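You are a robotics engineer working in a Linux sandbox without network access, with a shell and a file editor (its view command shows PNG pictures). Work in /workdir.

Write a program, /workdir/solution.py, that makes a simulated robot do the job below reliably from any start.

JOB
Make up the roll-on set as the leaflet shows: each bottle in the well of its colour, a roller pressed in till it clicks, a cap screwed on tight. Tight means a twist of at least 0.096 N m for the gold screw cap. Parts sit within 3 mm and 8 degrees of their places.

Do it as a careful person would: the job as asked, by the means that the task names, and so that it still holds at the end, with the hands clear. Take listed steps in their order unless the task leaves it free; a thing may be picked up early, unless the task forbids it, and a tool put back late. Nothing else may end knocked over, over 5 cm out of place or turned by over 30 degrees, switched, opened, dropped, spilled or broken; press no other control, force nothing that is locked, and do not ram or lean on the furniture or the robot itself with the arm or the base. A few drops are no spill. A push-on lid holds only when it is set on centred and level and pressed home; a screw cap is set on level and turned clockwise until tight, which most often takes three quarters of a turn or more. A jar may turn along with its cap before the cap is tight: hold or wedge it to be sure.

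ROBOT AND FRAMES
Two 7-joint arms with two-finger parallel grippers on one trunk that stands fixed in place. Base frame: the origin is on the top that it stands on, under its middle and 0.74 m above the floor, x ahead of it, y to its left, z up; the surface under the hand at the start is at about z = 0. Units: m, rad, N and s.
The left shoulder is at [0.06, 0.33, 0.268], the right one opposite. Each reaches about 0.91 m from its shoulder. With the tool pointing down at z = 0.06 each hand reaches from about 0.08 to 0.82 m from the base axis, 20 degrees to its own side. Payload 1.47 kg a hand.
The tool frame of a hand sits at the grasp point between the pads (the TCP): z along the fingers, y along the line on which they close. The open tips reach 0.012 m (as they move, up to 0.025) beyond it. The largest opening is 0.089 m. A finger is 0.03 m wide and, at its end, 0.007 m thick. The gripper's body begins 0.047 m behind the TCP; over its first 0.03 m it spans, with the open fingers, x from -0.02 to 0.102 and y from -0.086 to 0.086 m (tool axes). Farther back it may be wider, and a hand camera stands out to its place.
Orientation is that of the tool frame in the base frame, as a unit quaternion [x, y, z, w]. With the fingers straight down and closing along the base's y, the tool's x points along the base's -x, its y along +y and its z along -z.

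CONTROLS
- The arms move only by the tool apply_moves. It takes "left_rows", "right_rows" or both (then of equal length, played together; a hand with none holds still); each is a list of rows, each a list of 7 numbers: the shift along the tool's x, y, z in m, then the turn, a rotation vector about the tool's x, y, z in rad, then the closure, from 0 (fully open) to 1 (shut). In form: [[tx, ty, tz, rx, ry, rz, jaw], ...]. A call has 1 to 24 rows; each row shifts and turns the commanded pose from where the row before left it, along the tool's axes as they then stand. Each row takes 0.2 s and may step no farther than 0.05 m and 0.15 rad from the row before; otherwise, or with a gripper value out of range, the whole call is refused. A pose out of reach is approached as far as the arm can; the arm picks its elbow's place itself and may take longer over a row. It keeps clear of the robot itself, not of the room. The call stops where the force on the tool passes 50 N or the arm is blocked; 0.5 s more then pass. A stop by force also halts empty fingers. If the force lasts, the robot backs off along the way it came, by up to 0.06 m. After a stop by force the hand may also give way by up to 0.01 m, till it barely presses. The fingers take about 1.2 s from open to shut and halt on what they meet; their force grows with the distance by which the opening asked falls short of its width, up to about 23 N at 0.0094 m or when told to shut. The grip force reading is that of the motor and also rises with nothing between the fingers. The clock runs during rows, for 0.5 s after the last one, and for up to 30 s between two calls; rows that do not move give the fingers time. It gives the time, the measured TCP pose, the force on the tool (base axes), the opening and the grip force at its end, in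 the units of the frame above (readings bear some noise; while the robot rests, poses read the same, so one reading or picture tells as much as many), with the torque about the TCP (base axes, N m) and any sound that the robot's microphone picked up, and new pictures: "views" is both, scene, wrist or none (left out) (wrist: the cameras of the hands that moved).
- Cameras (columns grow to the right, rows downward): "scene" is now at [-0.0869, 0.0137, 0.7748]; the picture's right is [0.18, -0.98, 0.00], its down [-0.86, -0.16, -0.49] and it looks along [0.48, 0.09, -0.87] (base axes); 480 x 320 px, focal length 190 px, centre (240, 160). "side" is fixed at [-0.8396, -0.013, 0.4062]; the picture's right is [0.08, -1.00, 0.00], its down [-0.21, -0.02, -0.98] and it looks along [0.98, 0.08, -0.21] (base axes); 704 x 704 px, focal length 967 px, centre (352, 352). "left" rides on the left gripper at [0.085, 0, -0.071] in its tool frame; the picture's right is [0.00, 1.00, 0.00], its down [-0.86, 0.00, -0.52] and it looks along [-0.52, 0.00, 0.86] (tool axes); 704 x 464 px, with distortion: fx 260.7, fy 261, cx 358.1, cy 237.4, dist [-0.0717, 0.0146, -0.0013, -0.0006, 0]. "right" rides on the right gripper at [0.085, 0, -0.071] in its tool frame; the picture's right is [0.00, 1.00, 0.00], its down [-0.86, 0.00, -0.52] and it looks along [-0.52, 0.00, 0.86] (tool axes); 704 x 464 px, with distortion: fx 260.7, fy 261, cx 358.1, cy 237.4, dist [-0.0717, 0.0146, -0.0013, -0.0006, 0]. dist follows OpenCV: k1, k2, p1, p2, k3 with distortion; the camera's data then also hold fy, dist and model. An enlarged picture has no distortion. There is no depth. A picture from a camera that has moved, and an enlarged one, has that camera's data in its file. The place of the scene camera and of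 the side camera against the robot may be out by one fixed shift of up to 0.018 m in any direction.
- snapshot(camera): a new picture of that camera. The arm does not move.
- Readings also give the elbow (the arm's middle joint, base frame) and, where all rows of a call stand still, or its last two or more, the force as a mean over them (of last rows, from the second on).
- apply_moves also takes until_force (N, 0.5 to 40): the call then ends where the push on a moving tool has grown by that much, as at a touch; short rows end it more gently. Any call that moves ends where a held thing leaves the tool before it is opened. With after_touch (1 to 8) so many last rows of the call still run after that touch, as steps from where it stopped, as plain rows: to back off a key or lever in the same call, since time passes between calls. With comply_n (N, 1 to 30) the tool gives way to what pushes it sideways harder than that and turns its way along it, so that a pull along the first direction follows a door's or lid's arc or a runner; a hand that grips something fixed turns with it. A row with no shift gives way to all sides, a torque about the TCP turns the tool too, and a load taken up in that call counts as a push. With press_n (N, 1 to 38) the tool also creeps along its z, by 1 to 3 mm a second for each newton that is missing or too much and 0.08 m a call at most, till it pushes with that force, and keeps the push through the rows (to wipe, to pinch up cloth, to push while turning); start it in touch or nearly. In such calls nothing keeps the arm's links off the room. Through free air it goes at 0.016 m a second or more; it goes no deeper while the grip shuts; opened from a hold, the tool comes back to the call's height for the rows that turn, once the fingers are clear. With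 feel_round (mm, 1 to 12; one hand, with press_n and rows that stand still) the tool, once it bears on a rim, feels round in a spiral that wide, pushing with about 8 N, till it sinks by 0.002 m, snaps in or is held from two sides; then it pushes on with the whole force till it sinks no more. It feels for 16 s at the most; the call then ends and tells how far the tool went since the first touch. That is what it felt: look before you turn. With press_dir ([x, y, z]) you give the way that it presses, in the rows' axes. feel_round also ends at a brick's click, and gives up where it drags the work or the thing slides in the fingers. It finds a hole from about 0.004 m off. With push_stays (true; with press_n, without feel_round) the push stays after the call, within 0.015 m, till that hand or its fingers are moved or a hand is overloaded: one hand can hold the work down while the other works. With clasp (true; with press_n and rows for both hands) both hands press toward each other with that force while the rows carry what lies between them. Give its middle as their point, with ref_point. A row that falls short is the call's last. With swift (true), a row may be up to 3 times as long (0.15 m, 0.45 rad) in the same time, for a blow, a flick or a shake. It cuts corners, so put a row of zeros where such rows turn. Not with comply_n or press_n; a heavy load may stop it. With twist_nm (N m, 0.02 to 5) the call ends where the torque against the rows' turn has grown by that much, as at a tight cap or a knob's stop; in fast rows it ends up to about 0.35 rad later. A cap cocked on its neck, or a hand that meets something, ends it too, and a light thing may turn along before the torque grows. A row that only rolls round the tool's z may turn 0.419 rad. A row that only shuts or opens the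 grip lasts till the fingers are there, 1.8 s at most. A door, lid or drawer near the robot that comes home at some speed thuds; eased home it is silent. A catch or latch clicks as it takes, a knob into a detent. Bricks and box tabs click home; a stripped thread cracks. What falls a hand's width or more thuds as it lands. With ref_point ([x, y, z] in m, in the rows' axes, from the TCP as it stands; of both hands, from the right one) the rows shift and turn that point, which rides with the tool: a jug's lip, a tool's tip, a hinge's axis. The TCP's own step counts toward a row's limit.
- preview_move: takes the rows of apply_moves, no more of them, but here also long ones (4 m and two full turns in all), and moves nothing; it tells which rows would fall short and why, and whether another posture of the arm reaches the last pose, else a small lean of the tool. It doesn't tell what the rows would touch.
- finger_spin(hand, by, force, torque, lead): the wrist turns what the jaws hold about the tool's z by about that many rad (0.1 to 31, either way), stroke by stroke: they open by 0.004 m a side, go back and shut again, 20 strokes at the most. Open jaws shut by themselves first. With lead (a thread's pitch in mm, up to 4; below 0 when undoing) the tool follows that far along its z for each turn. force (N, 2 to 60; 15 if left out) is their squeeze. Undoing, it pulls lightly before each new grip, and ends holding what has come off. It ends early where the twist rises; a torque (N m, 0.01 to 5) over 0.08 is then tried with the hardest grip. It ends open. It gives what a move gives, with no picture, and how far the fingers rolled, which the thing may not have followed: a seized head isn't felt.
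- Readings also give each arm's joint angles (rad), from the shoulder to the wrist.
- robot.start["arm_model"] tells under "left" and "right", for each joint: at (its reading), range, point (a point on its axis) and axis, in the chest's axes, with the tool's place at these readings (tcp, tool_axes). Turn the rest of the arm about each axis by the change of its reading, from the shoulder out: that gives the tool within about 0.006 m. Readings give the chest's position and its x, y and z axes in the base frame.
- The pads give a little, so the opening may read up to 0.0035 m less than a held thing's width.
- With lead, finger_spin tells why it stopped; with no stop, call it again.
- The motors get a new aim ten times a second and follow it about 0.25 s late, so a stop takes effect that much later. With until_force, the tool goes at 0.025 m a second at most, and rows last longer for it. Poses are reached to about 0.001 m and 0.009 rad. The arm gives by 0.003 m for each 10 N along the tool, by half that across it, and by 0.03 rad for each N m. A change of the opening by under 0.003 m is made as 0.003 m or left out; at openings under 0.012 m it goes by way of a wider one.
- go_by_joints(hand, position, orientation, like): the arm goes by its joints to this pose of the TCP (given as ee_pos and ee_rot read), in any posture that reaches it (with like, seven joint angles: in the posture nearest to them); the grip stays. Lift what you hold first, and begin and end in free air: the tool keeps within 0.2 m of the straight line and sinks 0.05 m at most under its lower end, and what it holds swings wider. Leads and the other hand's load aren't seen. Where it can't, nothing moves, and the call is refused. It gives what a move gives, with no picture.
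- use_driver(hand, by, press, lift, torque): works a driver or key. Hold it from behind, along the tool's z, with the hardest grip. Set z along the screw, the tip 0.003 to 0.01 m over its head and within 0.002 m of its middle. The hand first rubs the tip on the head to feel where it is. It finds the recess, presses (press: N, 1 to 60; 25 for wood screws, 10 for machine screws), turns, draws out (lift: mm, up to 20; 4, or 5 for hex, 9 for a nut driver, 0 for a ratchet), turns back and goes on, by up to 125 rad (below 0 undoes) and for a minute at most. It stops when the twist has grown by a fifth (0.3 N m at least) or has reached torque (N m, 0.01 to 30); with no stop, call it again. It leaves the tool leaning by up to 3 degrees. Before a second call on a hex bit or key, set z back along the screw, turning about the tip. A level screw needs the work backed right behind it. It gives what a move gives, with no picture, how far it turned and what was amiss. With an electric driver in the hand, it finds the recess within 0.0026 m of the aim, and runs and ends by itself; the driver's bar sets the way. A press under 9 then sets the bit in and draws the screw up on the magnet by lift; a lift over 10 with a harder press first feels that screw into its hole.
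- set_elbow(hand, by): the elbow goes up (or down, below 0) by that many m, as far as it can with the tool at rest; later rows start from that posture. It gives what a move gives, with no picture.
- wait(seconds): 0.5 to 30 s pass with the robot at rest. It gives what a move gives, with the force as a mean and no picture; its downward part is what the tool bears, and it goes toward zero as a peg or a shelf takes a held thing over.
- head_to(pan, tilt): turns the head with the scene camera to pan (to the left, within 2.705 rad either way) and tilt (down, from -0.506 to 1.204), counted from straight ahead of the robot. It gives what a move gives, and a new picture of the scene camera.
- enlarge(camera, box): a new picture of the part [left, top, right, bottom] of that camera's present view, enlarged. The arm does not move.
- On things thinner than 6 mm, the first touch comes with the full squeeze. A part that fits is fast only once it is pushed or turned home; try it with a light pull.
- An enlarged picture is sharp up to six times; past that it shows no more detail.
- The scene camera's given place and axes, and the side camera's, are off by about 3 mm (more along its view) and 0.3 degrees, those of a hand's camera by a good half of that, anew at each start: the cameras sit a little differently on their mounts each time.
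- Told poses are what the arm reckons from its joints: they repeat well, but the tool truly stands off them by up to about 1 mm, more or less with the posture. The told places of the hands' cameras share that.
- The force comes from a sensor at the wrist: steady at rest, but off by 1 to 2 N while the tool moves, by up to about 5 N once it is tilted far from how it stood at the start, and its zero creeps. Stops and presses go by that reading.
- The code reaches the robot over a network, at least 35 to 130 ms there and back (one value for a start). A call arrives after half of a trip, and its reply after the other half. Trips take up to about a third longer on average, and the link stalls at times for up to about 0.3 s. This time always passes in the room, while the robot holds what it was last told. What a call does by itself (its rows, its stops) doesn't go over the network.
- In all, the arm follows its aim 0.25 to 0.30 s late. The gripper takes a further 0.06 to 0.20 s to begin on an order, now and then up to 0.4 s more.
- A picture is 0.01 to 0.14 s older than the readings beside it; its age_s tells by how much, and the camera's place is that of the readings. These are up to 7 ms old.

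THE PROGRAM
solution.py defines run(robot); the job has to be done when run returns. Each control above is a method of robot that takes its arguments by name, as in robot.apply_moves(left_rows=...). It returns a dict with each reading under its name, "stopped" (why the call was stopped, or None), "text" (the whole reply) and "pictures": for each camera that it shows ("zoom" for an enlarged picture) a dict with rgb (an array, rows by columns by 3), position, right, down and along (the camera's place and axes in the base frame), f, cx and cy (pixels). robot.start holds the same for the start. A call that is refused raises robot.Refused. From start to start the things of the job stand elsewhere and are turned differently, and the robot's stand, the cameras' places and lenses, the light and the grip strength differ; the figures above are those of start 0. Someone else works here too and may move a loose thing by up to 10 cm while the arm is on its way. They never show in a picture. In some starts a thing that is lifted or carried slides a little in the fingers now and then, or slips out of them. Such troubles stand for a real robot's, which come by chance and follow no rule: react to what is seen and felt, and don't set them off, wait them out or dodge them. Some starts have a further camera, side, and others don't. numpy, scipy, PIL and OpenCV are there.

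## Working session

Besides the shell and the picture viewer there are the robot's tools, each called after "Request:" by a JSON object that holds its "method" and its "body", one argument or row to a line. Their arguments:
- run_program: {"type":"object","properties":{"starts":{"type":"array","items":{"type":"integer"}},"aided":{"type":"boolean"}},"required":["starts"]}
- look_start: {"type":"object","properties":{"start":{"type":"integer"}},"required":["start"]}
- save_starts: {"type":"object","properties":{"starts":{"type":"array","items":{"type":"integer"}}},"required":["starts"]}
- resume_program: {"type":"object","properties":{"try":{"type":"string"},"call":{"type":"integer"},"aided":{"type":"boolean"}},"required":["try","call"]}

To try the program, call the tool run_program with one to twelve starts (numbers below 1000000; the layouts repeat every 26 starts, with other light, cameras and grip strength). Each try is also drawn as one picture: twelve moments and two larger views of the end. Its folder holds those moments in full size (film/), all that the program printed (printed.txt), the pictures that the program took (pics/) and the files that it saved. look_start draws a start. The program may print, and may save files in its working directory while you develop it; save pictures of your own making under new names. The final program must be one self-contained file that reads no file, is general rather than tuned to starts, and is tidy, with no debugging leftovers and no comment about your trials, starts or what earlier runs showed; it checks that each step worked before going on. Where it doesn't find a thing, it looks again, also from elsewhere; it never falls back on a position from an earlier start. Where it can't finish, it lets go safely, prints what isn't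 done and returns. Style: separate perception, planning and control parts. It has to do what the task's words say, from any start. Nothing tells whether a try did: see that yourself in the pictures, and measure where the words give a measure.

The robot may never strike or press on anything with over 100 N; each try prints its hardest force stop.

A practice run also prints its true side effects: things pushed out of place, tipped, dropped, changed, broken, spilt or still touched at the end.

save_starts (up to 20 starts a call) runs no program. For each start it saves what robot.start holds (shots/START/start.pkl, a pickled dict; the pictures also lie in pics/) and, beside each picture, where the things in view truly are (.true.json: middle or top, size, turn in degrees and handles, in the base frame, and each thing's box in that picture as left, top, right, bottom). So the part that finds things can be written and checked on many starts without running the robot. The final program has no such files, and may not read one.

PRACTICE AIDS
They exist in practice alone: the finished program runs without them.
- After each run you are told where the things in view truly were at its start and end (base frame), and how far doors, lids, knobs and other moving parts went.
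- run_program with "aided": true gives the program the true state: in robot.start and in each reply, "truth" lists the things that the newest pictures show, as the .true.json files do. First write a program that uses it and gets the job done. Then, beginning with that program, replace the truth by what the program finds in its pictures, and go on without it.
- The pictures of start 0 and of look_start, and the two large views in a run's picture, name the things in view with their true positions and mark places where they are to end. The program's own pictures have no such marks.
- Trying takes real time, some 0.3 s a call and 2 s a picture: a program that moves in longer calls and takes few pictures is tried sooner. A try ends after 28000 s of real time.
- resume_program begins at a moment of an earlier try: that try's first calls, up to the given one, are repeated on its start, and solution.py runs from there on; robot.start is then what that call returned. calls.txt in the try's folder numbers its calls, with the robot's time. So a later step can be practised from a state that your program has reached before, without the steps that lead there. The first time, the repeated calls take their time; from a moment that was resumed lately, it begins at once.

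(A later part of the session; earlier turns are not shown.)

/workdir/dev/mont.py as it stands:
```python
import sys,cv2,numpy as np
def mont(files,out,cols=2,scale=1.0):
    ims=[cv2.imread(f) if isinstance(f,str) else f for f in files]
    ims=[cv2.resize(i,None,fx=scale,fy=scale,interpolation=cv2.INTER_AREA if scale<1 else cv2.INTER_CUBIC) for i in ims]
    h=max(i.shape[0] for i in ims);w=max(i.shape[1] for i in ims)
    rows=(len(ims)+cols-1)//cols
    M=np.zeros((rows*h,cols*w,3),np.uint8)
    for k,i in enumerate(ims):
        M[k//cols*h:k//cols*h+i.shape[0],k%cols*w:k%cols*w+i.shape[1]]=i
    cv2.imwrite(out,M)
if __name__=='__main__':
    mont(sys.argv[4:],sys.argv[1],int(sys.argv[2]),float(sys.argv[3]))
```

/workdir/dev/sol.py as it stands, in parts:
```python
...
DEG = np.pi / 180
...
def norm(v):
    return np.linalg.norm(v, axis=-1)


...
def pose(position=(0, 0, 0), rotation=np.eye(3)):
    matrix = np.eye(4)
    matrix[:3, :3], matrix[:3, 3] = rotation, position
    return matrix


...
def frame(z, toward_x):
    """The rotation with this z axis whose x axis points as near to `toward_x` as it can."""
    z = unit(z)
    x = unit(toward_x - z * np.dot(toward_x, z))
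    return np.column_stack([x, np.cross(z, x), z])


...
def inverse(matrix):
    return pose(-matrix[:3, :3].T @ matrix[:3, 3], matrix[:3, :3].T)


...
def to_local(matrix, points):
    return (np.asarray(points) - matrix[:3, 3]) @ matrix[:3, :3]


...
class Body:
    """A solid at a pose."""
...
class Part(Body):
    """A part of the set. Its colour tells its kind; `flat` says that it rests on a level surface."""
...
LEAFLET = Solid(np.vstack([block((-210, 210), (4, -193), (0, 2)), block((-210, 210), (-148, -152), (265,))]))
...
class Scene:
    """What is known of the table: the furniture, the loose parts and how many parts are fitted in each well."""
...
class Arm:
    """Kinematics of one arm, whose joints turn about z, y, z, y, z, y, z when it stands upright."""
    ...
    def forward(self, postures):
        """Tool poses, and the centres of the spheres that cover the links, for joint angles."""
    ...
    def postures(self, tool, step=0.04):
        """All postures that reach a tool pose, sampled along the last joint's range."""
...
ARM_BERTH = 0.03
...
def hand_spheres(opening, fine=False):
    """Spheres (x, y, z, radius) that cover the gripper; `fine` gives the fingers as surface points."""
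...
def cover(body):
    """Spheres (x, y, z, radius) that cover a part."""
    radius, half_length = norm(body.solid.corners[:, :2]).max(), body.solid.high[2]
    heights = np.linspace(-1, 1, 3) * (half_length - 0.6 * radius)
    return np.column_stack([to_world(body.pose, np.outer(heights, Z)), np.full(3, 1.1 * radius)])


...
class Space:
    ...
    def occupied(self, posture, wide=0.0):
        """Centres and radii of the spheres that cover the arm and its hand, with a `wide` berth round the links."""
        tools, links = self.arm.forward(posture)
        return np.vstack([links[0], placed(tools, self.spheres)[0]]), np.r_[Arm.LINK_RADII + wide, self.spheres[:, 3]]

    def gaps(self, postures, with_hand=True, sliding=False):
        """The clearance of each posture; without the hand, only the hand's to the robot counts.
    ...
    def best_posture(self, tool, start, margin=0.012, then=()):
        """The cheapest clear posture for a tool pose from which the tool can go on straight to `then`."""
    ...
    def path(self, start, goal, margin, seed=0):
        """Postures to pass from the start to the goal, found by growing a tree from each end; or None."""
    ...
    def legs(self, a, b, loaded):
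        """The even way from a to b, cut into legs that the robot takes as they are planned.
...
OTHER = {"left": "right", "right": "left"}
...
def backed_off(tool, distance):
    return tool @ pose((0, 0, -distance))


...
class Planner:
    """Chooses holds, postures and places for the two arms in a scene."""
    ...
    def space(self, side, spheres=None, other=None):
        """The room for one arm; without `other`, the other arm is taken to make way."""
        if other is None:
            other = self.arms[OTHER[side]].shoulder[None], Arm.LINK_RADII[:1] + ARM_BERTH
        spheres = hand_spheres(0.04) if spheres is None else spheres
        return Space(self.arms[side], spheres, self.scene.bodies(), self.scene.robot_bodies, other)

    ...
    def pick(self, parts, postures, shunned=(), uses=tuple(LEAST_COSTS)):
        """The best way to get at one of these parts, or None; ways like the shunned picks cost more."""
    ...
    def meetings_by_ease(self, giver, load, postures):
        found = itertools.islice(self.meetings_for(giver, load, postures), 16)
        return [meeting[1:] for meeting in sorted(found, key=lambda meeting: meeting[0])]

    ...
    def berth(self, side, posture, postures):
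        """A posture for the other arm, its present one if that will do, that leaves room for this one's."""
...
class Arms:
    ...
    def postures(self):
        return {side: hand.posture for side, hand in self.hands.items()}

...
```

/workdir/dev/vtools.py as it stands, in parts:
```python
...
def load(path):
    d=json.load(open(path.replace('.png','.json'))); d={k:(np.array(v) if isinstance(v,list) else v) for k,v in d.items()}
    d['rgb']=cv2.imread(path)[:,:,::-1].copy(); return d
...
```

```bash
cd /workdir/dev && cat > t52.py <<'E'
from data import *
rows=pickle.load(open('legs.pkl','rb'))
st=pickle.load(open('/workdir/runs/062_start1029/ckpt_850.pkl','rb')); s=st['start']
arms={x:Arm(s['arm_model'][x],np.array(s['chest position'])) for x in OTHER}
out=[]
for r in rows:
    if r[12]: continue
    T,L=arms[r[2]].forward(np.array([r[9],r[10],r[11]]))
    out.append((norm(L[1,3]-L[2,3]),r,L[1,3],L[2,3],L[1,7],T[1]))
print('largest elbow deviations')
for d,r,e,e2,w,T in sorted(out,key=lambda o:-o[0])[:16]: print(r[0],r[1],r[2],'L' if r[8] else '-','%.0f'%(d*1e3),'elbow',e.round(3),'->',e2.round(3),'wrist',w.round(2),'tcp',T[:3,3].round(2),'z',T[:3,2].round(2),r[10].round(2))
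print('lowest planned elbows')
for d,r,e,e2,w,T in sorted(out,key=lambda o:o[2][2])[:30]: print(r[0],r[1],r[2],'L' if r[8] else '-','%.0f'%(d*1e3),'elbow',e.round(3),'->',e2.round(3),'wrist',w.round(2),r[10].round(2))
q2=np.array([o[1][10][1] for o in out]); d=np.array([o[0] for o in out])
for lo,hi in ((-2,-1.2),(-1.2,-1),(-1,-.9),(-.9,-.8),(-.8,-.7),(-.7,0),(0,.8),(.8,1),(1,2)):
    m=(q2>=lo)&(q2<hi); print(lo,hi,m.sum(),(d[m]>.03).sum())
# real wall from the contacts
for run,Q in (('034_start1',[[1.442,-0.831,-0.59,2.922,-0.642,1.248,-2.087],[1.499,-0.85,-0.637,2.913,-0.672,1.276,-2.058],[1.223,-1.185,-0.583,2.955,-0.557,1.347,-1.604]]),('034_start4',[[1.33,-1.059,-0.552,2.704,2.793,-0.278,2.395],[1.443,-0.88,-0.485,2.545,2.642,-0.316,2.258]])):
    B=pickle.load(open(sorted(glob.glob(f'/workdir/runs/{run}/ckpt_*.pkl'))[0],'rb'))['board']
    for q in Q:
        L=to_local(B,arms['right'].forward(np.array(q))[1][0]); v=L[:,1]-Arm.CORNER_RADII; print(run,B[:2,3].round(3),(v*1e3).round(),L[v.argmin()].round(3))
E
python3 t52.py; awk '$1>=440 && $1<=495' ../runs/062_start1029/trace.txt | grep go_by | cut -c1-230;  awk '{n=substr($1,2)+0} n>=425 && n<=500' ../runs/062_start1029/events.txt | cut -c1-200
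```

```text
largest elbow deviations
062_start1029 489 left - 307 elbow [0.209 0.451 0.495] -> [0.075 0.177 0.523] wrist [-0.14  0.46  0.46] tcp [-0.21  0.25  0.59] z [ 0.03 -0.8   0.6 ] [ 2.65 -0.82  0.77  2.57 -1.64  1.7  -0.84]
062_start1029 449 left - 266 elbow [0.035 0.626 0.278] -> [-0.071  0.492  0.481] wrist [0.3  0.53 0.48] tcp [0.5  0.36 0.45] z [ 0.65 -0.64 -0.41] [ 1.35 -1.65 -0.9   2.3  -0.96  0.97  0.3 ]
062_start1029 459 left - 225 elbow [-0.027  0.598  0.365] -> [0.1   0.489 0.516] wrist [-0.02  0.36  0.62] tcp [0.11 0.13 0.62] z [ 0.6  -0.75 -0.27] [ 1.29 -1.41  0.2   2.36 -0.4   1.03  2.15]
062_start1029 452 left - 175 elbow [0.045 0.575 0.437] -> [-0.014  0.441  0.534] wrist [0.33 0.47 0.6 ] tcp [0.42 0.23 0.54] z [ 0.09 -0.9  -0.43] [ 1.35 -1.08 -0.85  2.    0.12  1.2  -1.27]
051_start113 145 right - 92 elbow [-0.005 -0.554  0.452] -> [-0.072 -0.496  0.476] wrist [ 0.2  -0.29  0.55] tcp [ 0.33 -0.06  0.55] z [ 0.32  0.91 -0.26] [ 1.2  -1.07 -0.38  2.51  0.28  0.42 -2.47]
047_start77 368 left L 42 elbow [0.068 0.627 0.246] -> [0.049 0.627 0.283] wrist [0.24 0.34 0.36] tcp [0.26 0.27 0.11] z [-0. -0. -1.] [ 1.44 -1.72 -1.11  2.94 -1.15  1.81  2.82]
055_start184 657 left L 41 elbow [0.068 0.627 0.248] -> [0.048 0.627 0.283] wrist [0.24 0.34 0.36] tcp [0.26 0.27 0.11] z [-0. -0. -1.] [ 1.44 -1.72 -1.12  2.94 -1.15  1.8   2.82]
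047_start77 467 left L 40 elbow [0.068 0.628 0.267] -> [0.049 0.626 0.302] wrist [0.24 0.33 0.36] tcp [0.26 0.26 0.11] z [ 0. -0. -1.] [ 1.44 -1.65 -1.11  2.94 -1.14  1.74  2.82]
053_start175 1684 left - 34 elbow [-0.037  0.61   0.295] -> [-0.054  0.599  0.322] wrist [0.21 0.37 0.37] tcp [0.28 0.27 0.15] z [ 0.1  -0.14 -0.98] [ 1.09 -1.58 -0.95  2.98 -0.96  1.5   1.82]
051_start106 437 left - 31 elbow [0.048 0.576 0.434] -> [0.03  0.56  0.454] wrist [0.21 0.27 0.37] tcp [0.23 0.25 0.11] z [ 0.    0.18 -0.98] [ 1.36 -1.09 -0.82  2.98 -0.82  1.38  2.82]
047_start89 495 left L 30 elbow [0.001 0.58  0.419] -> [-0.013  0.562  0.44 ] wrist [0.22 0.31 0.36] tcp [0.26 0.27 0.11] z [ 0.    0.08 -1.  ] [ 1.18 -1.14 -0.9   2.97 -0.89  1.32  2.62]
053_start175 1237 left - 29 elbow [0.015 0.617 0.331] -> [-0.008  0.609  0.347] wrist [0.21 0.38 0.49] tcp [0.28 0.27 0.27] z [ 0.11 -0.15 -0.98] [ 1.31 -1.5  -0.6   2.68 -0.66  1.7   0.85]
053_start147 1243 left - 29 elbow [-0.059  0.596  0.33 ] -> [-0.07   0.584  0.354] wrist [0.23 0.4  0.38] tcp [0.27 0.32 0.14] z [-0.07 -0.14 -0.99] [ 1.   -1.46 -1.    2.88 -0.84  1.56  0.82]
047_start98 412 left - 28 elbow [0.073 0.627 0.254] -> [0.057 0.628 0.277] wrist [0.22 0.33 0.36] tcp [0.24 0.25 0.11] z [-0.  0. -1.] [ 1.46 -1.7  -1.08  2.99 -1.1   1.77 -0.9 ]
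051_start106 663 left - 27 elbow [0.072 0.627 0.271] -> [0.06  0.626 0.295] wrist [0.23 0.33 0.36] tcp [0.25 0.25 0.11] z [-0. -0. -1.] [ 1.46 -1.64 -1.09  2.96 -1.11  1.72 -1.06]
047_start89 150 left - 27 elbow [0.059 0.628 0.273] -> [0.046 0.626 0.297] wrist [0.23 0.33 0.36] tcp [0.25 0.26 0.11] z [ 0. -0. -1.] [ 1.41 -1.64 -1.08  2.97 -1.09  1.71 -1.1 ]
lowest planned elbows
047_start77 368 left L 42 elbow [0.068 0.627 0.246] -> [0.049 0.627 0.283] wrist [0.24 0.34 0.36] [ 1.44 -1.72 -1.11  2.94 -1.15  1.81  2.82]
055_start184 657 left L 41 elbow [0.068 0.627 0.248] -> [0.048 0.627 0.283] wrist [0.24 0.34 0.36] [ 1.44 -1.72 -1.12  2.94 -1.15  1.8   2.82]
051_start106 645 left L 4 elbow [0.067 0.627 0.249] -> [0.066 0.627 0.252] wrist [0.24 0.34 0.36] [ 1.44 -1.71 -1.12  2.94 -1.15  1.8   0.46]
047_start98 412 left - 28 elbow [0.073 0.627 0.254] -> [0.057 0.628 0.277] wrist [0.22 0.33 0.36] [ 1.46 -1.7  -1.08  2.99 -1.1   1.77 -0.9 ]
047_start91 477 left L 10 elbow [0.06  0.628 0.266] -> [0.066 0.627 0.258] wrist [0.24 0.34 0.36] [ 1.41 -1.66 -1.11  2.93 -1.14  1.75  1.22]
047_start77 467 left L 40 elbow [0.068 0.628 0.267] -> [0.049 0.626 0.302] wrist [0.24 0.33 0.36] [ 1.44 -1.65 -1.11  2.94 -1.14  1.74  2.82]
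051_start106 663 left - 27 elbow [0.072 0.627 0.271] -> [0.06  0.626 0.295] wrist [0.23 0.33 0.36] [ 1.46 -1.64 -1.09  2.96 -1.11  1.72 -1.06]
047_start89 150 left - 27 elbow [0.059 0.628 0.273] -> [0.046 0.626 0.297] wrist [0.23 0.33 0.36] [ 1.41 -1.64 -1.08  2.97 -1.09  1.71 -1.1 ]
047_start98 408 left - 26 elbow [0.026 0.626 0.277] -> [0.012 0.622 0.298] wrist [0.23 0.35 0.36] [ 1.3  -1.62 -1.09  2.96 -1.11  1.71  2.06]
062_start1029 449 left - 266 elbow [0.035 0.626 0.278] -> [-0.071  0.492  0.481] wrist [0.3  0.53 0.48] [ 1.35 -1.65 -0.9   2.3  -0.96  0.97  0.3 ]
053_start175 1238 left - 8 elbow [-0.035  0.612  0.284] -> [-0.037  0.61   0.292] wrist [0.21 0.37 0.37] [ 1.1  -1.62 -0.96  2.98 -0.98  1.52  0.78]
055_start185 796 left - 18 elbow [0.003 0.622 0.286] -> [-0.006  0.618  0.302] wrist [0.21 0.35 0.36] [ 1.23 -1.6  -1.04  3.01 -1.05  1.66 -2.82]
053_start147 302 left L 24 elbow [-0.004  0.62   0.287] -> [-0.014  0.615  0.308] wrist [0.22 0.36 0.35] [ 1.2  -1.59 -1.1   2.98 -1.03  1.64 -1.3 ]
054_start147 348 left L 24 elbow [-0.004  0.62   0.287] -> [-0.014  0.615  0.308] wrist [0.22 0.36 0.35] [ 1.2  -1.59 -1.1   2.98 -1.03  1.64 -1.3 ]
053_start175 1096 left - 22 elbow [-0.048  0.606  0.293] -> [-0.06   0.599  0.311] wrist [0.2  0.37 0.37] [ 1.05 -1.59 -0.95  3.   -0.96  1.48 -1.26]
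047_start89 700 left - 18 elbow [-0.004  0.619  0.295] -> [-0.014  0.615  0.309] wrist [0.21 0.35 0.36] [ 1.2  -1.57 -1.04  3.01 -1.04  1.64 -2.86]
053_start175 1684 left - 34 elbow [-0.037  0.61   0.295] -> [-0.054  0.599  0.322] wrist [0.21 0.37 0.37] [ 1.09 -1.58 -0.95  2.98 -0.96  1.5   1.82]
051_start113 647 left - 13 elbow [-0.013  0.617  0.298] -> [-0.019  0.614  0.309] wrist [0.21 0.35 0.36] [ 1.17 -1.56 -1.02  3.02 -1.02  1.62 -2.86]
051_start89 526 left - 16 elbow [-0.011  0.617  0.299] -> [-0.018  0.614  0.312] wrist [0.21 0.35 0.36] [ 1.18 -1.56 -1.02  3.02 -1.03  1.62 -2.86]
053_start175 1241 left - 11 elbow [-0.016  0.615  0.305] -> [-0.009  0.618  0.298] wrist [0.21 0.37 0.43] [ 1.18 -1.57 -0.77  2.87 -0.8   1.58  0.81]
062_start1025 250 left - 17 elbow [-0.009  0.616  0.312] -> [-0.018  0.611  0.326] wrist [0.21 0.35 0.36] [ 1.18 -1.52 -1.02  3.01 -1.02  1.58 -2.86]
053_start147 1989 left - 13 elbow [0.028 0.622 0.316] -> [0.034 0.624 0.306] wrist [0.24 0.34 0.36] [ 1.3  -1.49 -1.07  2.93 -0.91  1.8   0.66]
053_start147 757 left - 20 elbow [0.245 0.558 0.318] -> [0.232 0.565 0.331] wrist [0.41 0.38 0.57] [ 2.13 -1.53 -0.76  1.94 -1.16  2.29 -2.82]
053_start147 308 left - 20 elbow [0.246 0.556 0.319] -> [0.233 0.563 0.333] wrist [0.42 0.37 0.57] [ 2.13 -1.53 -0.77  1.94 -1.16  2.28 -2.82]
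054_start147 354 left - 20 elbow [0.246 0.556 0.319] -> [0.234 0.563 0.333] wrist [0.42 0.37 0.57] [ 2.13 -1.53 -0.77  1.94 -1.16  2.28 -2.82]
051_start106 644 left L 12 elbow [0.049 0.623 0.321] -> [0.056 0.624 0.312] wrist [0.24 0.34 0.4 ] [ 1.39 -1.5  -0.92  2.86 -0.97  1.67  0.64]
055_start184 656 left L 22 elbow [0.029 0.621 0.323] -> [0.014 0.615 0.339] wrist [0.23 0.35 0.41] [ 1.33 -1.5  -0.85  2.86 -0.97  1.67  2.71]
053_start147 754 left - 20 elbow [-0.058  0.598  0.324] -> [-0.067  0.59   0.34 ] wrist [0.23 0.4  0.38] [ 1.01 -1.48 -0.98  2.89 -0.85  1.57 -1.02]
053_start175 1099 left - 20 elbow [0.276 0.526 0.325] -> [0.265 0.534 0.339] wrist [0.45 0.34 0.57] [ 2.28 -1.5  -0.81  1.82 -1.25  2.28 -2.82]
053_start147 1243 left - 29 elbow [-0.059  0.596  0.33 ] -> [-0.07   0.584  0.354] wrist [0.23 0.4  0.38] [ 1.   -1.46 -1.    2.88 -0.84  1.56  0.82]
-2 -1.2 64 6
-1.2 -1 65 4
-1 -0.9 28 0
-0.9 -0.8 48 1
-0.8 -0.7 307 0
-0.7 0 5178 0
0 0.8 3258 0
0.8 1 55 0
1 2 11 0
034_start1 [0.339 0.133] [-225. -240. -287. -349. -302. -260. -225. -214. -153. -156.] [-0.655 -0.267  0.498]
034_start1 [0.339 0.133] [-225. -244. -295. -361. -312. -266. -229. -215. -152. -154.] [-0.65  -0.279  0.493]
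034_start1 [0.339 0.133] [-225. -233. -281. -346. -327. -293. -267. -264. -214. -206.] [-0.744 -0.264  0.419]
034_start4 [0.339 0.135] [-227. -242. -292. -359. -338. -304. -279. -276. -247. -223.] [-0.712 -0.277  0.45 ]
034_start4 [0.339 0.135] [-227. -244. -291. -353. -317. -278. -247. -239. -229. -208.] [-0.666 -0.271  0.49 ]
441 616.3 go_by_joints left {'position': [0.496, 0.149, 0.32], 'like': [0.915, -0.029, -0.512, 1.805, -0.015, 1.362, -0.378]} -> [0.4958, 0.1484, 0.3201] [0.648, -0.026, -0.251, 1.805, -0.005, 1.363, -0.386] [0.2, 0.6, 0.2] 0.0399
443 620.5 go_by_joints right {'position': [0.27, -0.078, 0.32], 'like': [0.669, -0.524, 0.159, 2.257, 0.08, 1.404, 1.578]} -> [0.2695, -0.0784, 0.3197] [0.625, -0.531, 0.19, 2.26, 0.101, 1.403, 1.559] [0.8, -0.7, 0.6] 0.0276 
449 629.6 go_by_joints left {'position': [0.497, 0.359, 0.447], 'like': [1.347, -1.648, -0.904, 2.303, -0.956, 0.972, 0.304]} -> [0.4965, 0.359, 0.4468] [0.705, -0.887, -0.813, 2.365, 0.38, 0.675, -0.653] [0.2, 0.4, 0.0] 0.0301 
450 632.5 go_by_joints left {'position': [0.497, 0.393, 0.319], 'like': [0.485, -0.591, -0.636, 2.411, -0.144, 0.732, -0.66]} -> [0.4965, 0.3925, 0.3189] [0.485, -0.592, -0.635, 2.412, -0.147, 0.731, -0.658] [0.1, 0.0, 0.2] 0.0301
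451 634.2 go_by_joints left {'position': [0.363, 0.181, 0.353], 'like': [1.071, -0.704, -0.482, 2.257, -0.219, 1.357, -1.189]} -> [0.3626, 0.1803, 0.3525] [1.037, -0.693, -0.459, 2.258, -0.201, 1.353, -1.206] [0.5, 0.5, 0.2] 0.030
452 636.1 go_by_joints left {'position': [0.42, 0.231, 0.539], 'like': [1.348, -1.08, -0.847, 1.997, 0.117, 1.197, -1.271]} -> [0.4192, 0.2311, 0.5387] [0.721, -0.586, -0.719, 1.944, 0.742, 1.468, -1.749] [0.2, 0.0, -0.2] 0.0301 
453 639.2 go_by_joints left {'position': [0.363, 0.18, 0.353], 'like': [1.037, -0.693, -0.459, 2.258, -0.201, 1.353, -1.206]} -> [0.3626, 0.1799, 0.3529] [1.005, -0.682, -0.438, 2.258, -0.183, 1.349, -1.225] [0.2, -0.1, 0.0] 0.030
454 640.9 go_by_joints left {'position': [0.497, 0.393, 0.319], 'like': [0.485, -0.592, -0.635, 2.412, -0.147, 0.731, -0.658]} -> [0.4963, 0.3927, 0.319] [0.492, -0.595, -0.642, 2.412, -0.15, 0.731, -0.654] [0.4, 0.0, 0.2] 0.0301 
455 642.2 go_by_joints left {'position': [0.497, 0.359, 0.447], 'like': [0.705, -0.887, -0.813, 2.365, 0.38, 0.675, -0.653]} -> [0.4966, 0.3593, 0.4476] [0.712, -0.892, -0.817, 2.363, 0.365, 0.675, -0.644] [0.0, 0.0, 0.5] 0.0301 
456 644.1 go_by_joints left {'position': [0.496, 0.149, 0.32], 'like': [0.648, -0.026, -0.251, 1.805, -0.005, 1.363, -0.384]} -> [0.4955, 0.1489, 0.3193] [0.705, -0.028, -0.305, 1.808, -0.01, 1.361, -0.377] [0.2, 0.3, 0.1] 0.0301 
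457 648.6 go_by_joints left {'position': [0.355, 0.278, 0.33], 'like': [-0.331, -0.664, 0.354, 2.286, 0.216, 1.49, 2.902]} -> [0.355, 0.2772, 0.3302] [-0.339, -0.67, 0.36, 2.29, 0.22, 1.491, 2.896] [0.1, 0.3, 0.2] 0.0301 
458 654.2 go_by_joints left {'position': [0.195, 0.266, 0.157], 'like': [0.703, -0.248, -0.062, 2.599, -0.125, 1.622, 0.905]} -> [0.1952, 0.2659, 0.1569] [0.66, -0.25, -0.019, 2.602, -0.12, 1.618, 0.899] [0.4, 0.3, -0.2] 0.0301 
459 659.7 go_by_joints left {'position': [0.109, 0.135, 0.617], 'like': [1.292, -1.413, 0.2, 2.361, -0.403, 1.033, 2.149]} -> [0.1083, 0.1341, 0.6165] [1.911, -0.752, 0.304, 1.908, 2.142, -1.456, -0.398] [0.3, -0.5, 0.3] 0.0301 
460 662.1 go_by_joints left {'position': [-0.214, 0.173, 0.517], 'like': [2.436, -0.401, 0.826, 2.191, 1.898, -1.395, -0.606]} -> [-0.2134, 0.1729, 0.5184] [2.377, -0.429, 0.864, 2.187, 1.92, -1.367, -0.62] [0.4, 0.0, 0.3] 0.0301 
461 665.2 go_by_joints left {'position': [-0.437, 0.259, 0.363], 'like': [2.627, -0.44, 0.527, 2.526, 1.006, -0.051, -0.752]} -> [-0.4371, 0.2588, 0.3637] [2.639, -0.435, 0.518, 2.529, 0.991, -0.065, -0.74] [0.5, -0.3, 0.6] 0.0301
462 667.6 go_by_joints left {'position': [-0.083, 0.32, 0.104], 'like': [2.818, -0.478, 0.228, 2.861, 0.113, 1.293, -0.898]} -> [-0.082, 0.3203, 0.1039] [2.768, -0.492, 0.284, 2.864, 0.136, 1.297, -0.915] [0.1, 0.1, -0.2] 0.0301 
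465 672.0 go_by_joints left {'position': [0.028, 0.259, 0.453], 'like': [1.807, -1.173, -0.618, 2.346, 0.539, 2.124, 0.578]} -> [0.0277, 0.259, 0.4528] [1.747, -1.131, -0.606, 2.339, 0.552, 2.159, 0.518] [0.1, 0.2, 0.1] 0.0301 
466 675.1 go_by_joints left {'position': [0.45, 0.237, 0.32], 'like': [0.187, -0.266, 0.041, 2.052, 0.011, 1.356, 2.582]} -> [0.45, 0.2365, 0.3202] [0.171, -0.264, 0.058, 2.049, 0.012, 1.358, 2.583] [0.6, 0.1, 0.1] 0.0301 
468 679.2 go_by_joints right {'position': [0.181, -0.032, 0.32], 'like': [1.066, -0.54, 0.09, 2.273, 0.047, 1.408, -1.222]} -> [0.1814, -0.0319, 0.32] [1.059, -0.543, 0.096, 2.276, 0.047, 1.403, -1.225] [1.0, -0.9, 0.6] 0.0276 
473 683.8 go_by_joints left {'position': [0.496, 0.149, 0.32], 'like': [0.915, -0.029, -0.512, 1.805, -0.015, 1.362, -0.378]} -> [0.4958, 0.1486, 0.3201] [0.674, -0.024, -0.274, 1.805, -0.007, 1.363, -0.387] [0.5, 0.2, 0.1] 0.0301
475 687.9 go_by_joints right {'position': [0.27, -0.078, 0.32], 'like': [0.769, -0.518, 0.083, 2.257, 0.042, 1.401, 1.618]} -> [0.2697, -0.0782, 0.3199] [0.728, -0.52, 0.112, 2.257, 0.061, 1.401, 1.595] [0.8, -0.8, 0.7] 0.0276 
482 693.7 go_by_joints left {'position': [0.146, 0.148, 0.448], 'like': [1.344, -0.813, -0.653, 2.19, 0.517, 1.912, -0.866]} -> [0.1452, 0.1486, 0.4482] [1.307, -0.801, -0.635, 2.192, 0.531, 1.922, -0.887] [0.2, -0.4, 0.0] 0.0269 
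483 695.6 go_by_joints left {'position': [-0.155, 0.143, 0.384], 'like': [1.627, -1.174, 0.335, 2.488, 0.605, 1.411, -1.151]} -> [-0.1551, 0.1436, 0.3843] [1.63, -1.171, 0.337, 2.485, 0.602, 1.412, -1.147] [0.6, -0.3, 0.2] 0.0269 
484 697.5 go_by_joints left {'position': [-0.095, 0.325, 0.096], 'like': [2.598, -0.515, 0.32, 2.894, 0.297, 1.241, -1.138]} -> [-0.0944, 0.3252, 0.0961] [2.566, -0.522, 0.356, 2.894, 0.314, 1.248, -1.157] [0.4, -0.2, 0.0] 0.0269 
487 702.6 go_by_joints left {'position': [-0.226, 0.333, 0.171], 'like': [2.708, -0.256, 1.091, 2.6, -0.691, 1.354, -1.034]} -> [-0.226, 0.3329, 0.1717] [2.684, -0.271, 1.114, 2.601, -0.682, 1.346, -1.047] [0.2, -0.2, 0.3] 0.0269 
488 704.6 go_by_joints left {'position': [-0.189, 0.778, 0.341], 'like': [2.854, 0.012, 1.829, 2.306, -1.698, 1.46, -0.91]} -> [-0.1887, 0.7779, 0.3417] [2.882, 0.014, 1.803, 2.302, -1.695, 1.463, -0.916] [0.2, -0.1, 0.9] 0.0269 
489 707.1 go_by_joints left {'position': [-0.206, 0.251, 0.592], 'like': [2.651, -0.822, 0.771, 2.568, -1.641, 1.702, -0.837]} -> [-0.2058, 0.2507, 0.5915] [1.281, 0.682, 2.543, 2.665, -2.477, 2.642, -1.306] [0.2, -0.4, 0.1] 0.026
490 713.9 go_by_joints left {'position': [-0.189, 0.778, 0.342], 'like': [2.882, 0.014, 1.803, 2.302, -1.695, 1.463, -0.916]} -> [-0.1888, 0.778, 0.342] [2.826, 0.0, 1.855, 2.299, -1.686, 1.456, -0.918] [0.2, -0.3, 0.3] 0.0269 
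491 716.0 go_by_joints left {'position': [-0.226, 0.333, 0.172], 'like': [2.684, -0.271, 1.114, 2.601, -0.682, 1.346, -1.047]} -> [-0.226, 0.3324, 0.1721] [2.662, -0.288, 1.134, 2.604, -0.67, 1.335, -1.054] [0.2, -0.2, 0.4] 0.0269
492 717.9 go_by_joints left {'position': [-0.095, 0.325, 0.096], 'like': [2.562, -0.524, 0.354, 2.894, 0.316, 1.248, -1.157]} -> [-0.0947, 0.3247, 0.0964] [2.569, -0.517, 0.344, 2.892, 0.311, 1.248, -1.155] [0.3, 0.0, -0.2] 0.0269
493 723.1 go_by_joints left {'position': [0.012, 0.149, 0.343], 'like': [1.343, -1.355, 0.047, 2.642, 0.338, 1.588, 1.984]} -> [0.0123, 0.1492, 0.3439] [1.274, -1.363, 0.068, 2.639, 0.375, 1.611, 1.929] [0.2, 0.0, -0.1] 0.0269 
494 725.0 go_by_joints left {'position': [0.071, 0.077, 0.207], 'like': [1.045, -0.594, 0.349, 2.574, 0.261, 1.375, 0.977]} -> [0.0704, 0.0772, 0.2074] [1.025, -0.595, 0.368, 2.571, 0.269, 1.379, 0.965] [0.1, 0.1, -0.2] 0.0269 
495 727.9 go_by_joints left {'position': [0.355, 0.278, 0.33], 'like': [-0.331, -0.664, 0.354, 2.286, 0.216, 1.49, 2.902]} -> [0.3555, 0.2778, 0.3307] [-0.332, -0.661, 0.354, 2.283, 0.215, 1.494, 2.902] [0.2, -0.4, -0.1] 0.0269 
#425 t583 r1165 checkpoint 425 call 425
#425 t583 r1165 STEP press_roller purple
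#425 t583 r1170  pick pale roller left push [ 0.341 -0.065  0.009] tilt 100 flat 1 cost 10.5 open 0 pitch 100 lean 0 back 0.08 [-0.053 -0.053  0.   ]
#447 t620 r1238 surveyed [('pale', [0.292, -0.118, 0.009], 100, 1), ('pale', [-0.033, 0.329, 0.017], 148, 0)]
#447 t620 r1241  pick pale roller left shift [-0.033  0.329  0.017] tilt 148 flat 0 cost 5.2 open 30 pitch 135 lean 31 back 0.08 
#451 t634 r1260   refused go_by_joints it found no way there; nothing moved
#480 t688 r1357 surveyed [('pale', [0.292, -0.118, 0.009], 100, 1), ('pale', [-0.041, 0.338, 0.011], 81, 0)]
#480 t688 r1357   NOT AS THOUGHT flipped
#480 t688 r1358  pick pale roller left pass [-0.041  0.338  0.011] tilt 81 flat 0 cost 2.0 open 27 pitch 90 lean 28 back 0.08 
```

```bash
cd /workdir/dev && cat > t53.py <<'E'
from data import *
rows=pickle.load(open('legs.pkl','rb'))
st=pickle.load(open('/workdir/runs/062_start1029/ckpt_850.pkl','rb')); s=st['start']
arms={x:Arm(s['arm_model'][x],np.array(s['chest position'])) for x in OTHER}
out=[]
for r in rows:
    if r[12]: continue
    T,L=arms[r[2]].forward(np.array([r[9],r[10],r[11]]))
    out.append((norm(L[1,3]-L[2,3]),r,L[1,3,2]-T[1,2,3],T[1,2,3],np.arccos(-T[1,2,2])/DEG,L[2,3,2]-T[2,2,3]))
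print('elbow under tcp')
for d,r,e,z,lean,e2 in sorted(out,key=lambda o:o[2])[:22]: print(r[0],r[1],r[2],'L' if r[8] else '-','dev %.0f elbow-tcp %.0f -> %.0f tcp z %.2f lean %.0f dt %.1f'%(d*1e3,e*1e3,e2*1e3,z,lean,r[3]),r[10].round(2))
z=np.array([o[3] for o in out]); e=np.array([o[2] for o in out]); d=np.array([o[0] for o in out])
for lo,hi in ((-1,-.09),(-.09,0),(0,.05),(.05,.1),(.1,1)):
    m=(e>=lo)&(e<hi); print('elbow-tcp',lo,hi,m.sum(),(d[m]>.05).sum())
print('dev pct',np.percentile(d*1e3,[50,90,99,99.9]))
print('slow loaded legs')
L=[o for o in out if o[1][8]]
print(np.percentile([o[1][3] for o in L],[50,90,95]))
E
python3 t53.py
cat > t54.py <<'E'
from data import *
import time
st=pickle.load(open('/workdir/runs/062_start1029/ckpt_850.pkl','rb')); s=st['start']
arms={x:Arm(s['arm_model'][x],np.array(s['chest position'])) for x in OTHER}
scene=Scene(arms.values(),s['head pan, tilt'][0]); scene.board,scene.wells,scene.leaflet=st['board'],st['wells'],Body('leaflet',LEAFLET,st['leaflet']); scene.stacks=st['stacks']
P=Planner(arms,scene)
post={'left':np.array([0.663,-0.026,-0.265,1.805,-0.003,1.361,-0.382]),'right':np.array([0.848,-0.515,0.021,2.258,0.014,1.398,1.646])}
cap=Part('gold',pose((-0.021,-0.157,0.016),frame(-Z,X)),True); scene.loose=[cap]
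pk=P.pick([cap],post); print(pk.side,pk.use,pk.posture.round(2),pk.tool[:3,0],pk.tool[:3,2])
tool=pose((-0.021,-0.157,0.126),frame(-Z,np.array([0.972,-0.233,0])))
q,_=P.space('right',hand_spheres(0.038)).best_posture(tool,post['right'],then=[backed_off(tool,-0.08)]); print('pick posture',q.round(2))
scene.loose=[]; load=Part('gold',inverse(backed_off(tool,-0.08))@cap.pose); post['right']=q
M=P.meetings_by_ease('right',load,post); give=M[0][0]; print('give',give.round(2))
b=P.berth('right',give,post); post['left']=b; print('left stays',b.round(2))
sp=np.vstack([hand_spheres(0.0255),cover(load)])
room=P.space('right',sp,P.space('left',hand_spheres(0.037)).occupied(post['left'],ARM_BERTH))
for seed in range(int(sys.argv[1])):
    t=time.time(); path=room.path(q,give,0.018,seed)
    if not path: print(seed,'none %.1f s'%(time.time()-t)); continue
    stops=[x for a,b in zip(path,path[1:]) for x in room.legs(a,b,True)]
    T,L=arms['right'].forward(np.array(stops)); v=(to_local(scene.board,L.reshape(-1,3)).reshape(len(stops),10,3)[:,2:,1]-Arm.CORNER_RADII[2:]+0.345).min(1)
    e=L[:,3,2]-T[:,2,3]
    print(seed,'%.1f s'%(time.time()-t),len(stops),'wall min %.0f at %d'%(v.min()*1e3,v.argmin()+1),'elbow-tcp min %.0f at %d'%(e.min()*1e3,e.argmin()+1),'| wall',(v[:9]*1e3).round().astype(int),'e',(e[:9]*1e3).round().astype(int))
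E
timeout 400 python3 t54.py 24
```

```text
elbow under tcp
062_start1029 459 left - dev 225 elbow-tcp -252 -> -100 tcp z 0.62 lean 74 dt 5.5 [ 1.29 -1.41  0.2   2.36 -0.4   1.03  2.15]
062_start1029 449 left - dev 266 elbow-tcp -169 -> 34 tcp z 0.45 lean 66 dt 3.5 [ 1.35 -1.65 -0.9   2.3  -0.96  0.97  0.3 ]
051_start124 624 right L dev 11 elbow-tcp -129 -> -132 tcp z 0.54 lean 88 dt 1.3 [ 1.15 -1.25  0.26  2.66 -1.31  1.68 -1.51]
062_start1029 452 left - dev 175 elbow-tcp -103 -> -5 tcp z 0.54 lean 65 dt 1.9 [ 1.35 -1.08 -0.85  2.    0.12  1.2  -1.27]
051_start113 145 right - dev 92 elbow-tcp -98 -> -74 tcp z 0.55 lean 75 dt 2.6 [ 1.2  -1.07 -0.38  2.51  0.28  0.42 -2.47]
062_start1029 489 left - dev 307 elbow-tcp -96 -> -69 tcp z 0.59 lean 127 dt 2.5 [ 2.65 -0.82  0.77  2.57 -1.64  1.7  -0.84]
053_start136 161 right - dev 2 elbow-tcp -57 -> -56 tcp z 0.60 lean 78 dt 2.5 [ 1.47 -0.57 -0.26  2.24 -0.44  0.1  -2.92]
062_start1029 185 right - dev 7 elbow-tcp -54 -> -53 tcp z 0.59 lean 89 dt 1.5 [ 1.02 -0.6  -0.37  2.18 -1.81  0.63 -2.93]
054_start162 161 right - dev 0 elbow-tcp -54 -> -53 tcp z 0.60 lean 78 dt 2.5 [ 1.5  -0.57 -0.31  2.24 -0.44  0.1  -2.92]
053_start138 630 right - dev 2 elbow-tcp -44 -> -44 tcp z 0.60 lean 77 dt 2.6 [ 1.32 -0.33 -0.6   2.   -0.21  0.08 -2.93]
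062_start1029 465 left - dev 20 elbow-tcp -32 -> -22 tcp z 0.45 lean 61 dt 3.4 [ 1.81 -1.17 -0.62  2.35  0.54  2.12  0.58]
044_start73 324 left - dev 2 elbow-tcp -30 -> -29 tcp z 0.40 lean 36 dt 1.8 [ 1.83 -1.33 -0.78  2.03 -0.2   2.03 -2.93]
051_start124 625 right L dev 5 elbow-tcp -20 -> -18 tcp z 0.46 lean 65 dt 1.1 [ 1.1  -1.14  0.12  2.59 -1.03  1.65 -1.86]
051_start111 219 right L dev 4 elbow-tcp -14 -> -13 tcp z 0.58 lean 75 dt 1.1 [ 1.05 -0.05 -0.42  1.82  0.08  0.06 -2.68]
053_start137 212 right L dev 1 elbow-tcp -12 -> -11 tcp z 0.57 lean 74 dt 1.0 [ 1.08 -0.04 -0.44  1.82  0.09  0.06 -2.68]
053_start147 757 left - dev 20 elbow-tcp -2 -> 12 tcp z 0.32 lean 0 dt 2.8 [ 2.13 -1.53 -0.76  1.94 -1.16  2.29 -2.82]
053_start147 308 left - dev 20 elbow-tcp -1 -> 13 tcp z 0.32 lean 0 dt 2.5 [ 2.13 -1.53 -0.77  1.94 -1.16  2.28 -2.82]
054_start147 354 left - dev 20 elbow-tcp -1 -> 13 tcp z 0.32 lean 0 dt 2.6 [ 2.13 -1.53 -0.77  1.94 -1.16  2.28 -2.82]
047_start89 629 right - dev 2 elbow-tcp 2 -> 1 tcp z 0.53 lean 76 dt 2.2 [ 0.67 -0.66  0.19  2.08 -2.61 -0.42 -2.71]
053_start175 163 right - dev 6 elbow-tcp 5 -> 7 tcp z 0.52 lean 83 dt 2.3 [ 1.32 -0.65 -0.58  2.25 -2.08 -0.07 -2.92]
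053_start175 1099 left - dev 20 elbow-tcp 5 -> 19 tcp z 0.32 lean 0 dt 2.6 [ 2.28 -1.5  -0.81  1.82 -1.25  2.28 -2.82]
047_start93 633 right - dev 5 elbow-tcp 24 -> 24 tcp z 0.39 lean 25 dt 1.9 [ 1.   -1.23 -0.14  2.52 -0.02  1.42 -0.96]
elbow-tcp -1 -0.09 6 5
elbow-tcp -0.09 0 12 0
elbow-tcp 0 0.05 26 0
elbow-tcp 0.05 0.1 41 0
elbow-tcp 0.1 1 8929 0
dev pct [ 1.8082  4.9821 17.172  31.3496]
slow loaded legs
[1.4 2.5 3.4]
right pass [-2.58 -1.15 -1.07  2.79  2.17 -1.33  2.34] [-0.5   -0.866  0.   ] [-0. -0. -1.]
pick posture [-2.6  -1.12 -1.07  2.79  2.19 -1.31  0.46]
give [ 1.46  0.3  -0.11  2.32 -2.79  1.06 -0.14]
Traceback (most recent call last):
  File "/workdir/dev/t54.py", line 14, in <module>
    b=P.berth('right',give,post); post['left']=b; print('left stays',b.round(2))
                                                                     ^^^^^^^
AttributeError: 'NoneType' object has no attribute 'round'
```

```bash
cd /workdir/dev && cat > t54.py <<'E'
from data import *
import time
st=pickle.load(open('/workdir/runs/062_start1029/ckpt_850.pkl','rb')); s=st['start']
arms={x:Arm(s['arm_model'][x],np.array(s['chest position'])) for x in OTHER}
scene=Scene(arms.values(),s['head pan, tilt'][0]); scene.board,scene.wells,scene.leaflet=st['board'],st['wells'],Body('leaflet',LEAFLET,st['leaflet']); scene.stacks=st['stacks']
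P=Planner(arms,scene)
post={'left':np.array([0.663,-0.026,-0.265,1.805,-0.003,1.361,-0.382]),'right':np.array([0.848,-0.515,0.021,2.258,0.014,1.398,1.646])}
def wall(Q):
    Q=np.atleast_2d(Q); T,L=arms['right'].forward(Q)
    return (to_local(scene.board,L.reshape(-1,3)).reshape(len(Q),10,3)[:,2:,1]-Arm.CORNER_RADII[2:]+0.345).min(1),L[:,3,2]-T[:,2,3]
cap=Part('gold',pose((-0.021,-0.157,0.016),frame(-Z,X)),True); scene.loose=[cap]
grab=pose((-0.021,-0.157,0.046),frame(-Z,np.array([0.972,-0.233,0])))
space=P.space('right',hand_spheres(0.038))
for back in (0.08,0.16):
    q,c=space.best_posture(backed_off(grab,back),post['right'],then=[grab]); print(back,q is not None and (q.round(2),round(c,2),wall(q)))
    Q=arms['right'].postures(backed_off(grab,back)); g=space.gaps(Q,with_hand=False)
    for x,gg in list(zip(Q,g))[::3]:
        if gg>0: print('   ',x.round(2),'gap %.0f wall %.0f'%(gg*1e3,wall(x)[0][0]*1e3))
E
python3 t54.py; python3 - <<'E'
from PIL import Image
p='/workdir/runs/061_start1029/pics/'
ims=[Image.open(p+n).convert('RGB') for n in ('1024_zoom.png','1019_right.png')]+[Image.open(f).convert('RGB') for f in ('/workdir/runs/061_start1029/film/10_1625s.png',)]
import glob
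W=Image.new('RGB',(1400,940))
for i,im in enumerate(ims):
    im=im.resize((700,int(700*im.size[1]/im.size[0]))); W.paste(im,(700*(i%2),470*(i//2)))
W.save('/workdir/dev/m1.png')
E
```

```text
0.08 (array([-2.6 , -1.12, -1.07,  2.79,  2.19, -1.31,  0.46]), np.float64(4.45), (array([0.1672]), array([0.2921])))
    [ 1.21 -1.39  0.85  3.02  0.84  1.47  1.54] gap 6 wall 104
    [-1.93  1.39 -2.29  3.02  0.84  1.47  1.54] gap 6 wall 104
    [-2.8  -0.8  -1.01  2.74  2.37 -1.06  0.18] gap 30 wall 141
    [-2.72 -0.92 -1.04  2.76  2.29 -1.15  0.3 ] gap 30 wall 149
    [-2.63 -1.07 -1.06  2.78  2.21 -1.27  0.42] gap 30 wall 162
    [-2.54 -1.24 -1.08  2.8   2.14 -1.41  0.54] gap 30 wall 180
    [-0.18  0.41  2.4   2.66  2.77 -0.82 -0.38] gap 8 wall 137
    [-0.04  0.47  2.32  2.67  2.68 -0.85 -0.26] gap 15 wall 135
    [ 0.08  0.55  2.25  2.69  2.6  -0.89 -0.14] gap 23 wall 134
    [ 0.18  0.63  2.2   2.7   2.51 -0.94 -0.02] gap 30 wall 134
    [ 0.28  0.73  2.16  2.72  2.43 -1.01  0.1 ] gap 30 wall 137
    [ 0.37  0.84  2.12  2.74  2.34 -1.09  0.22] gap 30 wall 143
    [ 0.45  0.97  2.09  2.76  2.26 -1.19  0.34] gap 30 wall 153
    [ 0.54  1.12  2.07  2.79  2.19 -1.31  0.46] gap 30 wall 167
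    [ 0.63  1.3   2.06  2.81  2.11 -1.46  0.58] gap 30 wall 188
0.16 (array([-2.68, -1.04, -0.85,  2.61,  2.43, -1.42,  0.3 ]), np.float64(4.62), (array([0.1453]), array([0.2407])))
    [ 1.07 -1.4   0.64  2.82  0.63  1.66  1.5 ] gap 3 wall 134
    [ 1.22 -1.31  0.57  2.83  0.54  1.57  1.62] gap 18 wall 95
    [ 1.37 -1.23  0.48  2.85  0.45  1.5   1.74] gap 18 wall 60
    [ 1.52 -1.17  0.38  2.86  0.35  1.44  1.86] gap 18 wall 30
    [ 1.67 -1.13  0.27  2.87  0.24  1.4   1.98] gap 4 wall 4
    [-1.97  1.34 -2.55  2.83  0.57  1.6   1.58] gap 18 wall 107
    [-1.82  1.26 -2.63  2.84  0.48  1.52  1.7 ] gap 18 wall 71
    [-1.67  1.19 -2.73  2.86  0.38  1.46  1.82] gap 18 wall 39
    [-1.52  1.14 -2.84  2.87  0.28  1.41  1.94] gap 12 wall 12
    [-2.83 -0.9  -0.83  2.59  2.51 -1.32  0.14] gap 18 wall 124
    [-2.72 -1.   -0.85  2.6   2.45 -1.39  0.26] gap 18 wall 139
    [-2.61 -1.11 -0.86  2.62  2.39 -1.48  0.38] gap 18 wall 159
    [-0.19  0.57  2.52  2.53  2.79 -1.12 -0.34] gap 10 wall 100
    [-0.05  0.64  2.44  2.54  2.71 -1.15 -0.22] gap 17 wall 101
    [ 0.08  0.71  2.39  2.55  2.64 -1.2  -0.1 ] gap 18 wall 106
    [ 0.2   0.8   2.34  2.57  2.57 -1.25  0.02] gap 18 wall 113
    [ 0.32  0.9   2.31  2.59  2.51 -1.32  0.14] gap 18 wall 124
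    [ 0.42  1.    2.29  2.6   2.45 -1.39  0.26] gap 18 wall 139
    [ 0.53  1.11  2.28  2.62  2.39 -1.48  0.38] gap 18 wall 159
```

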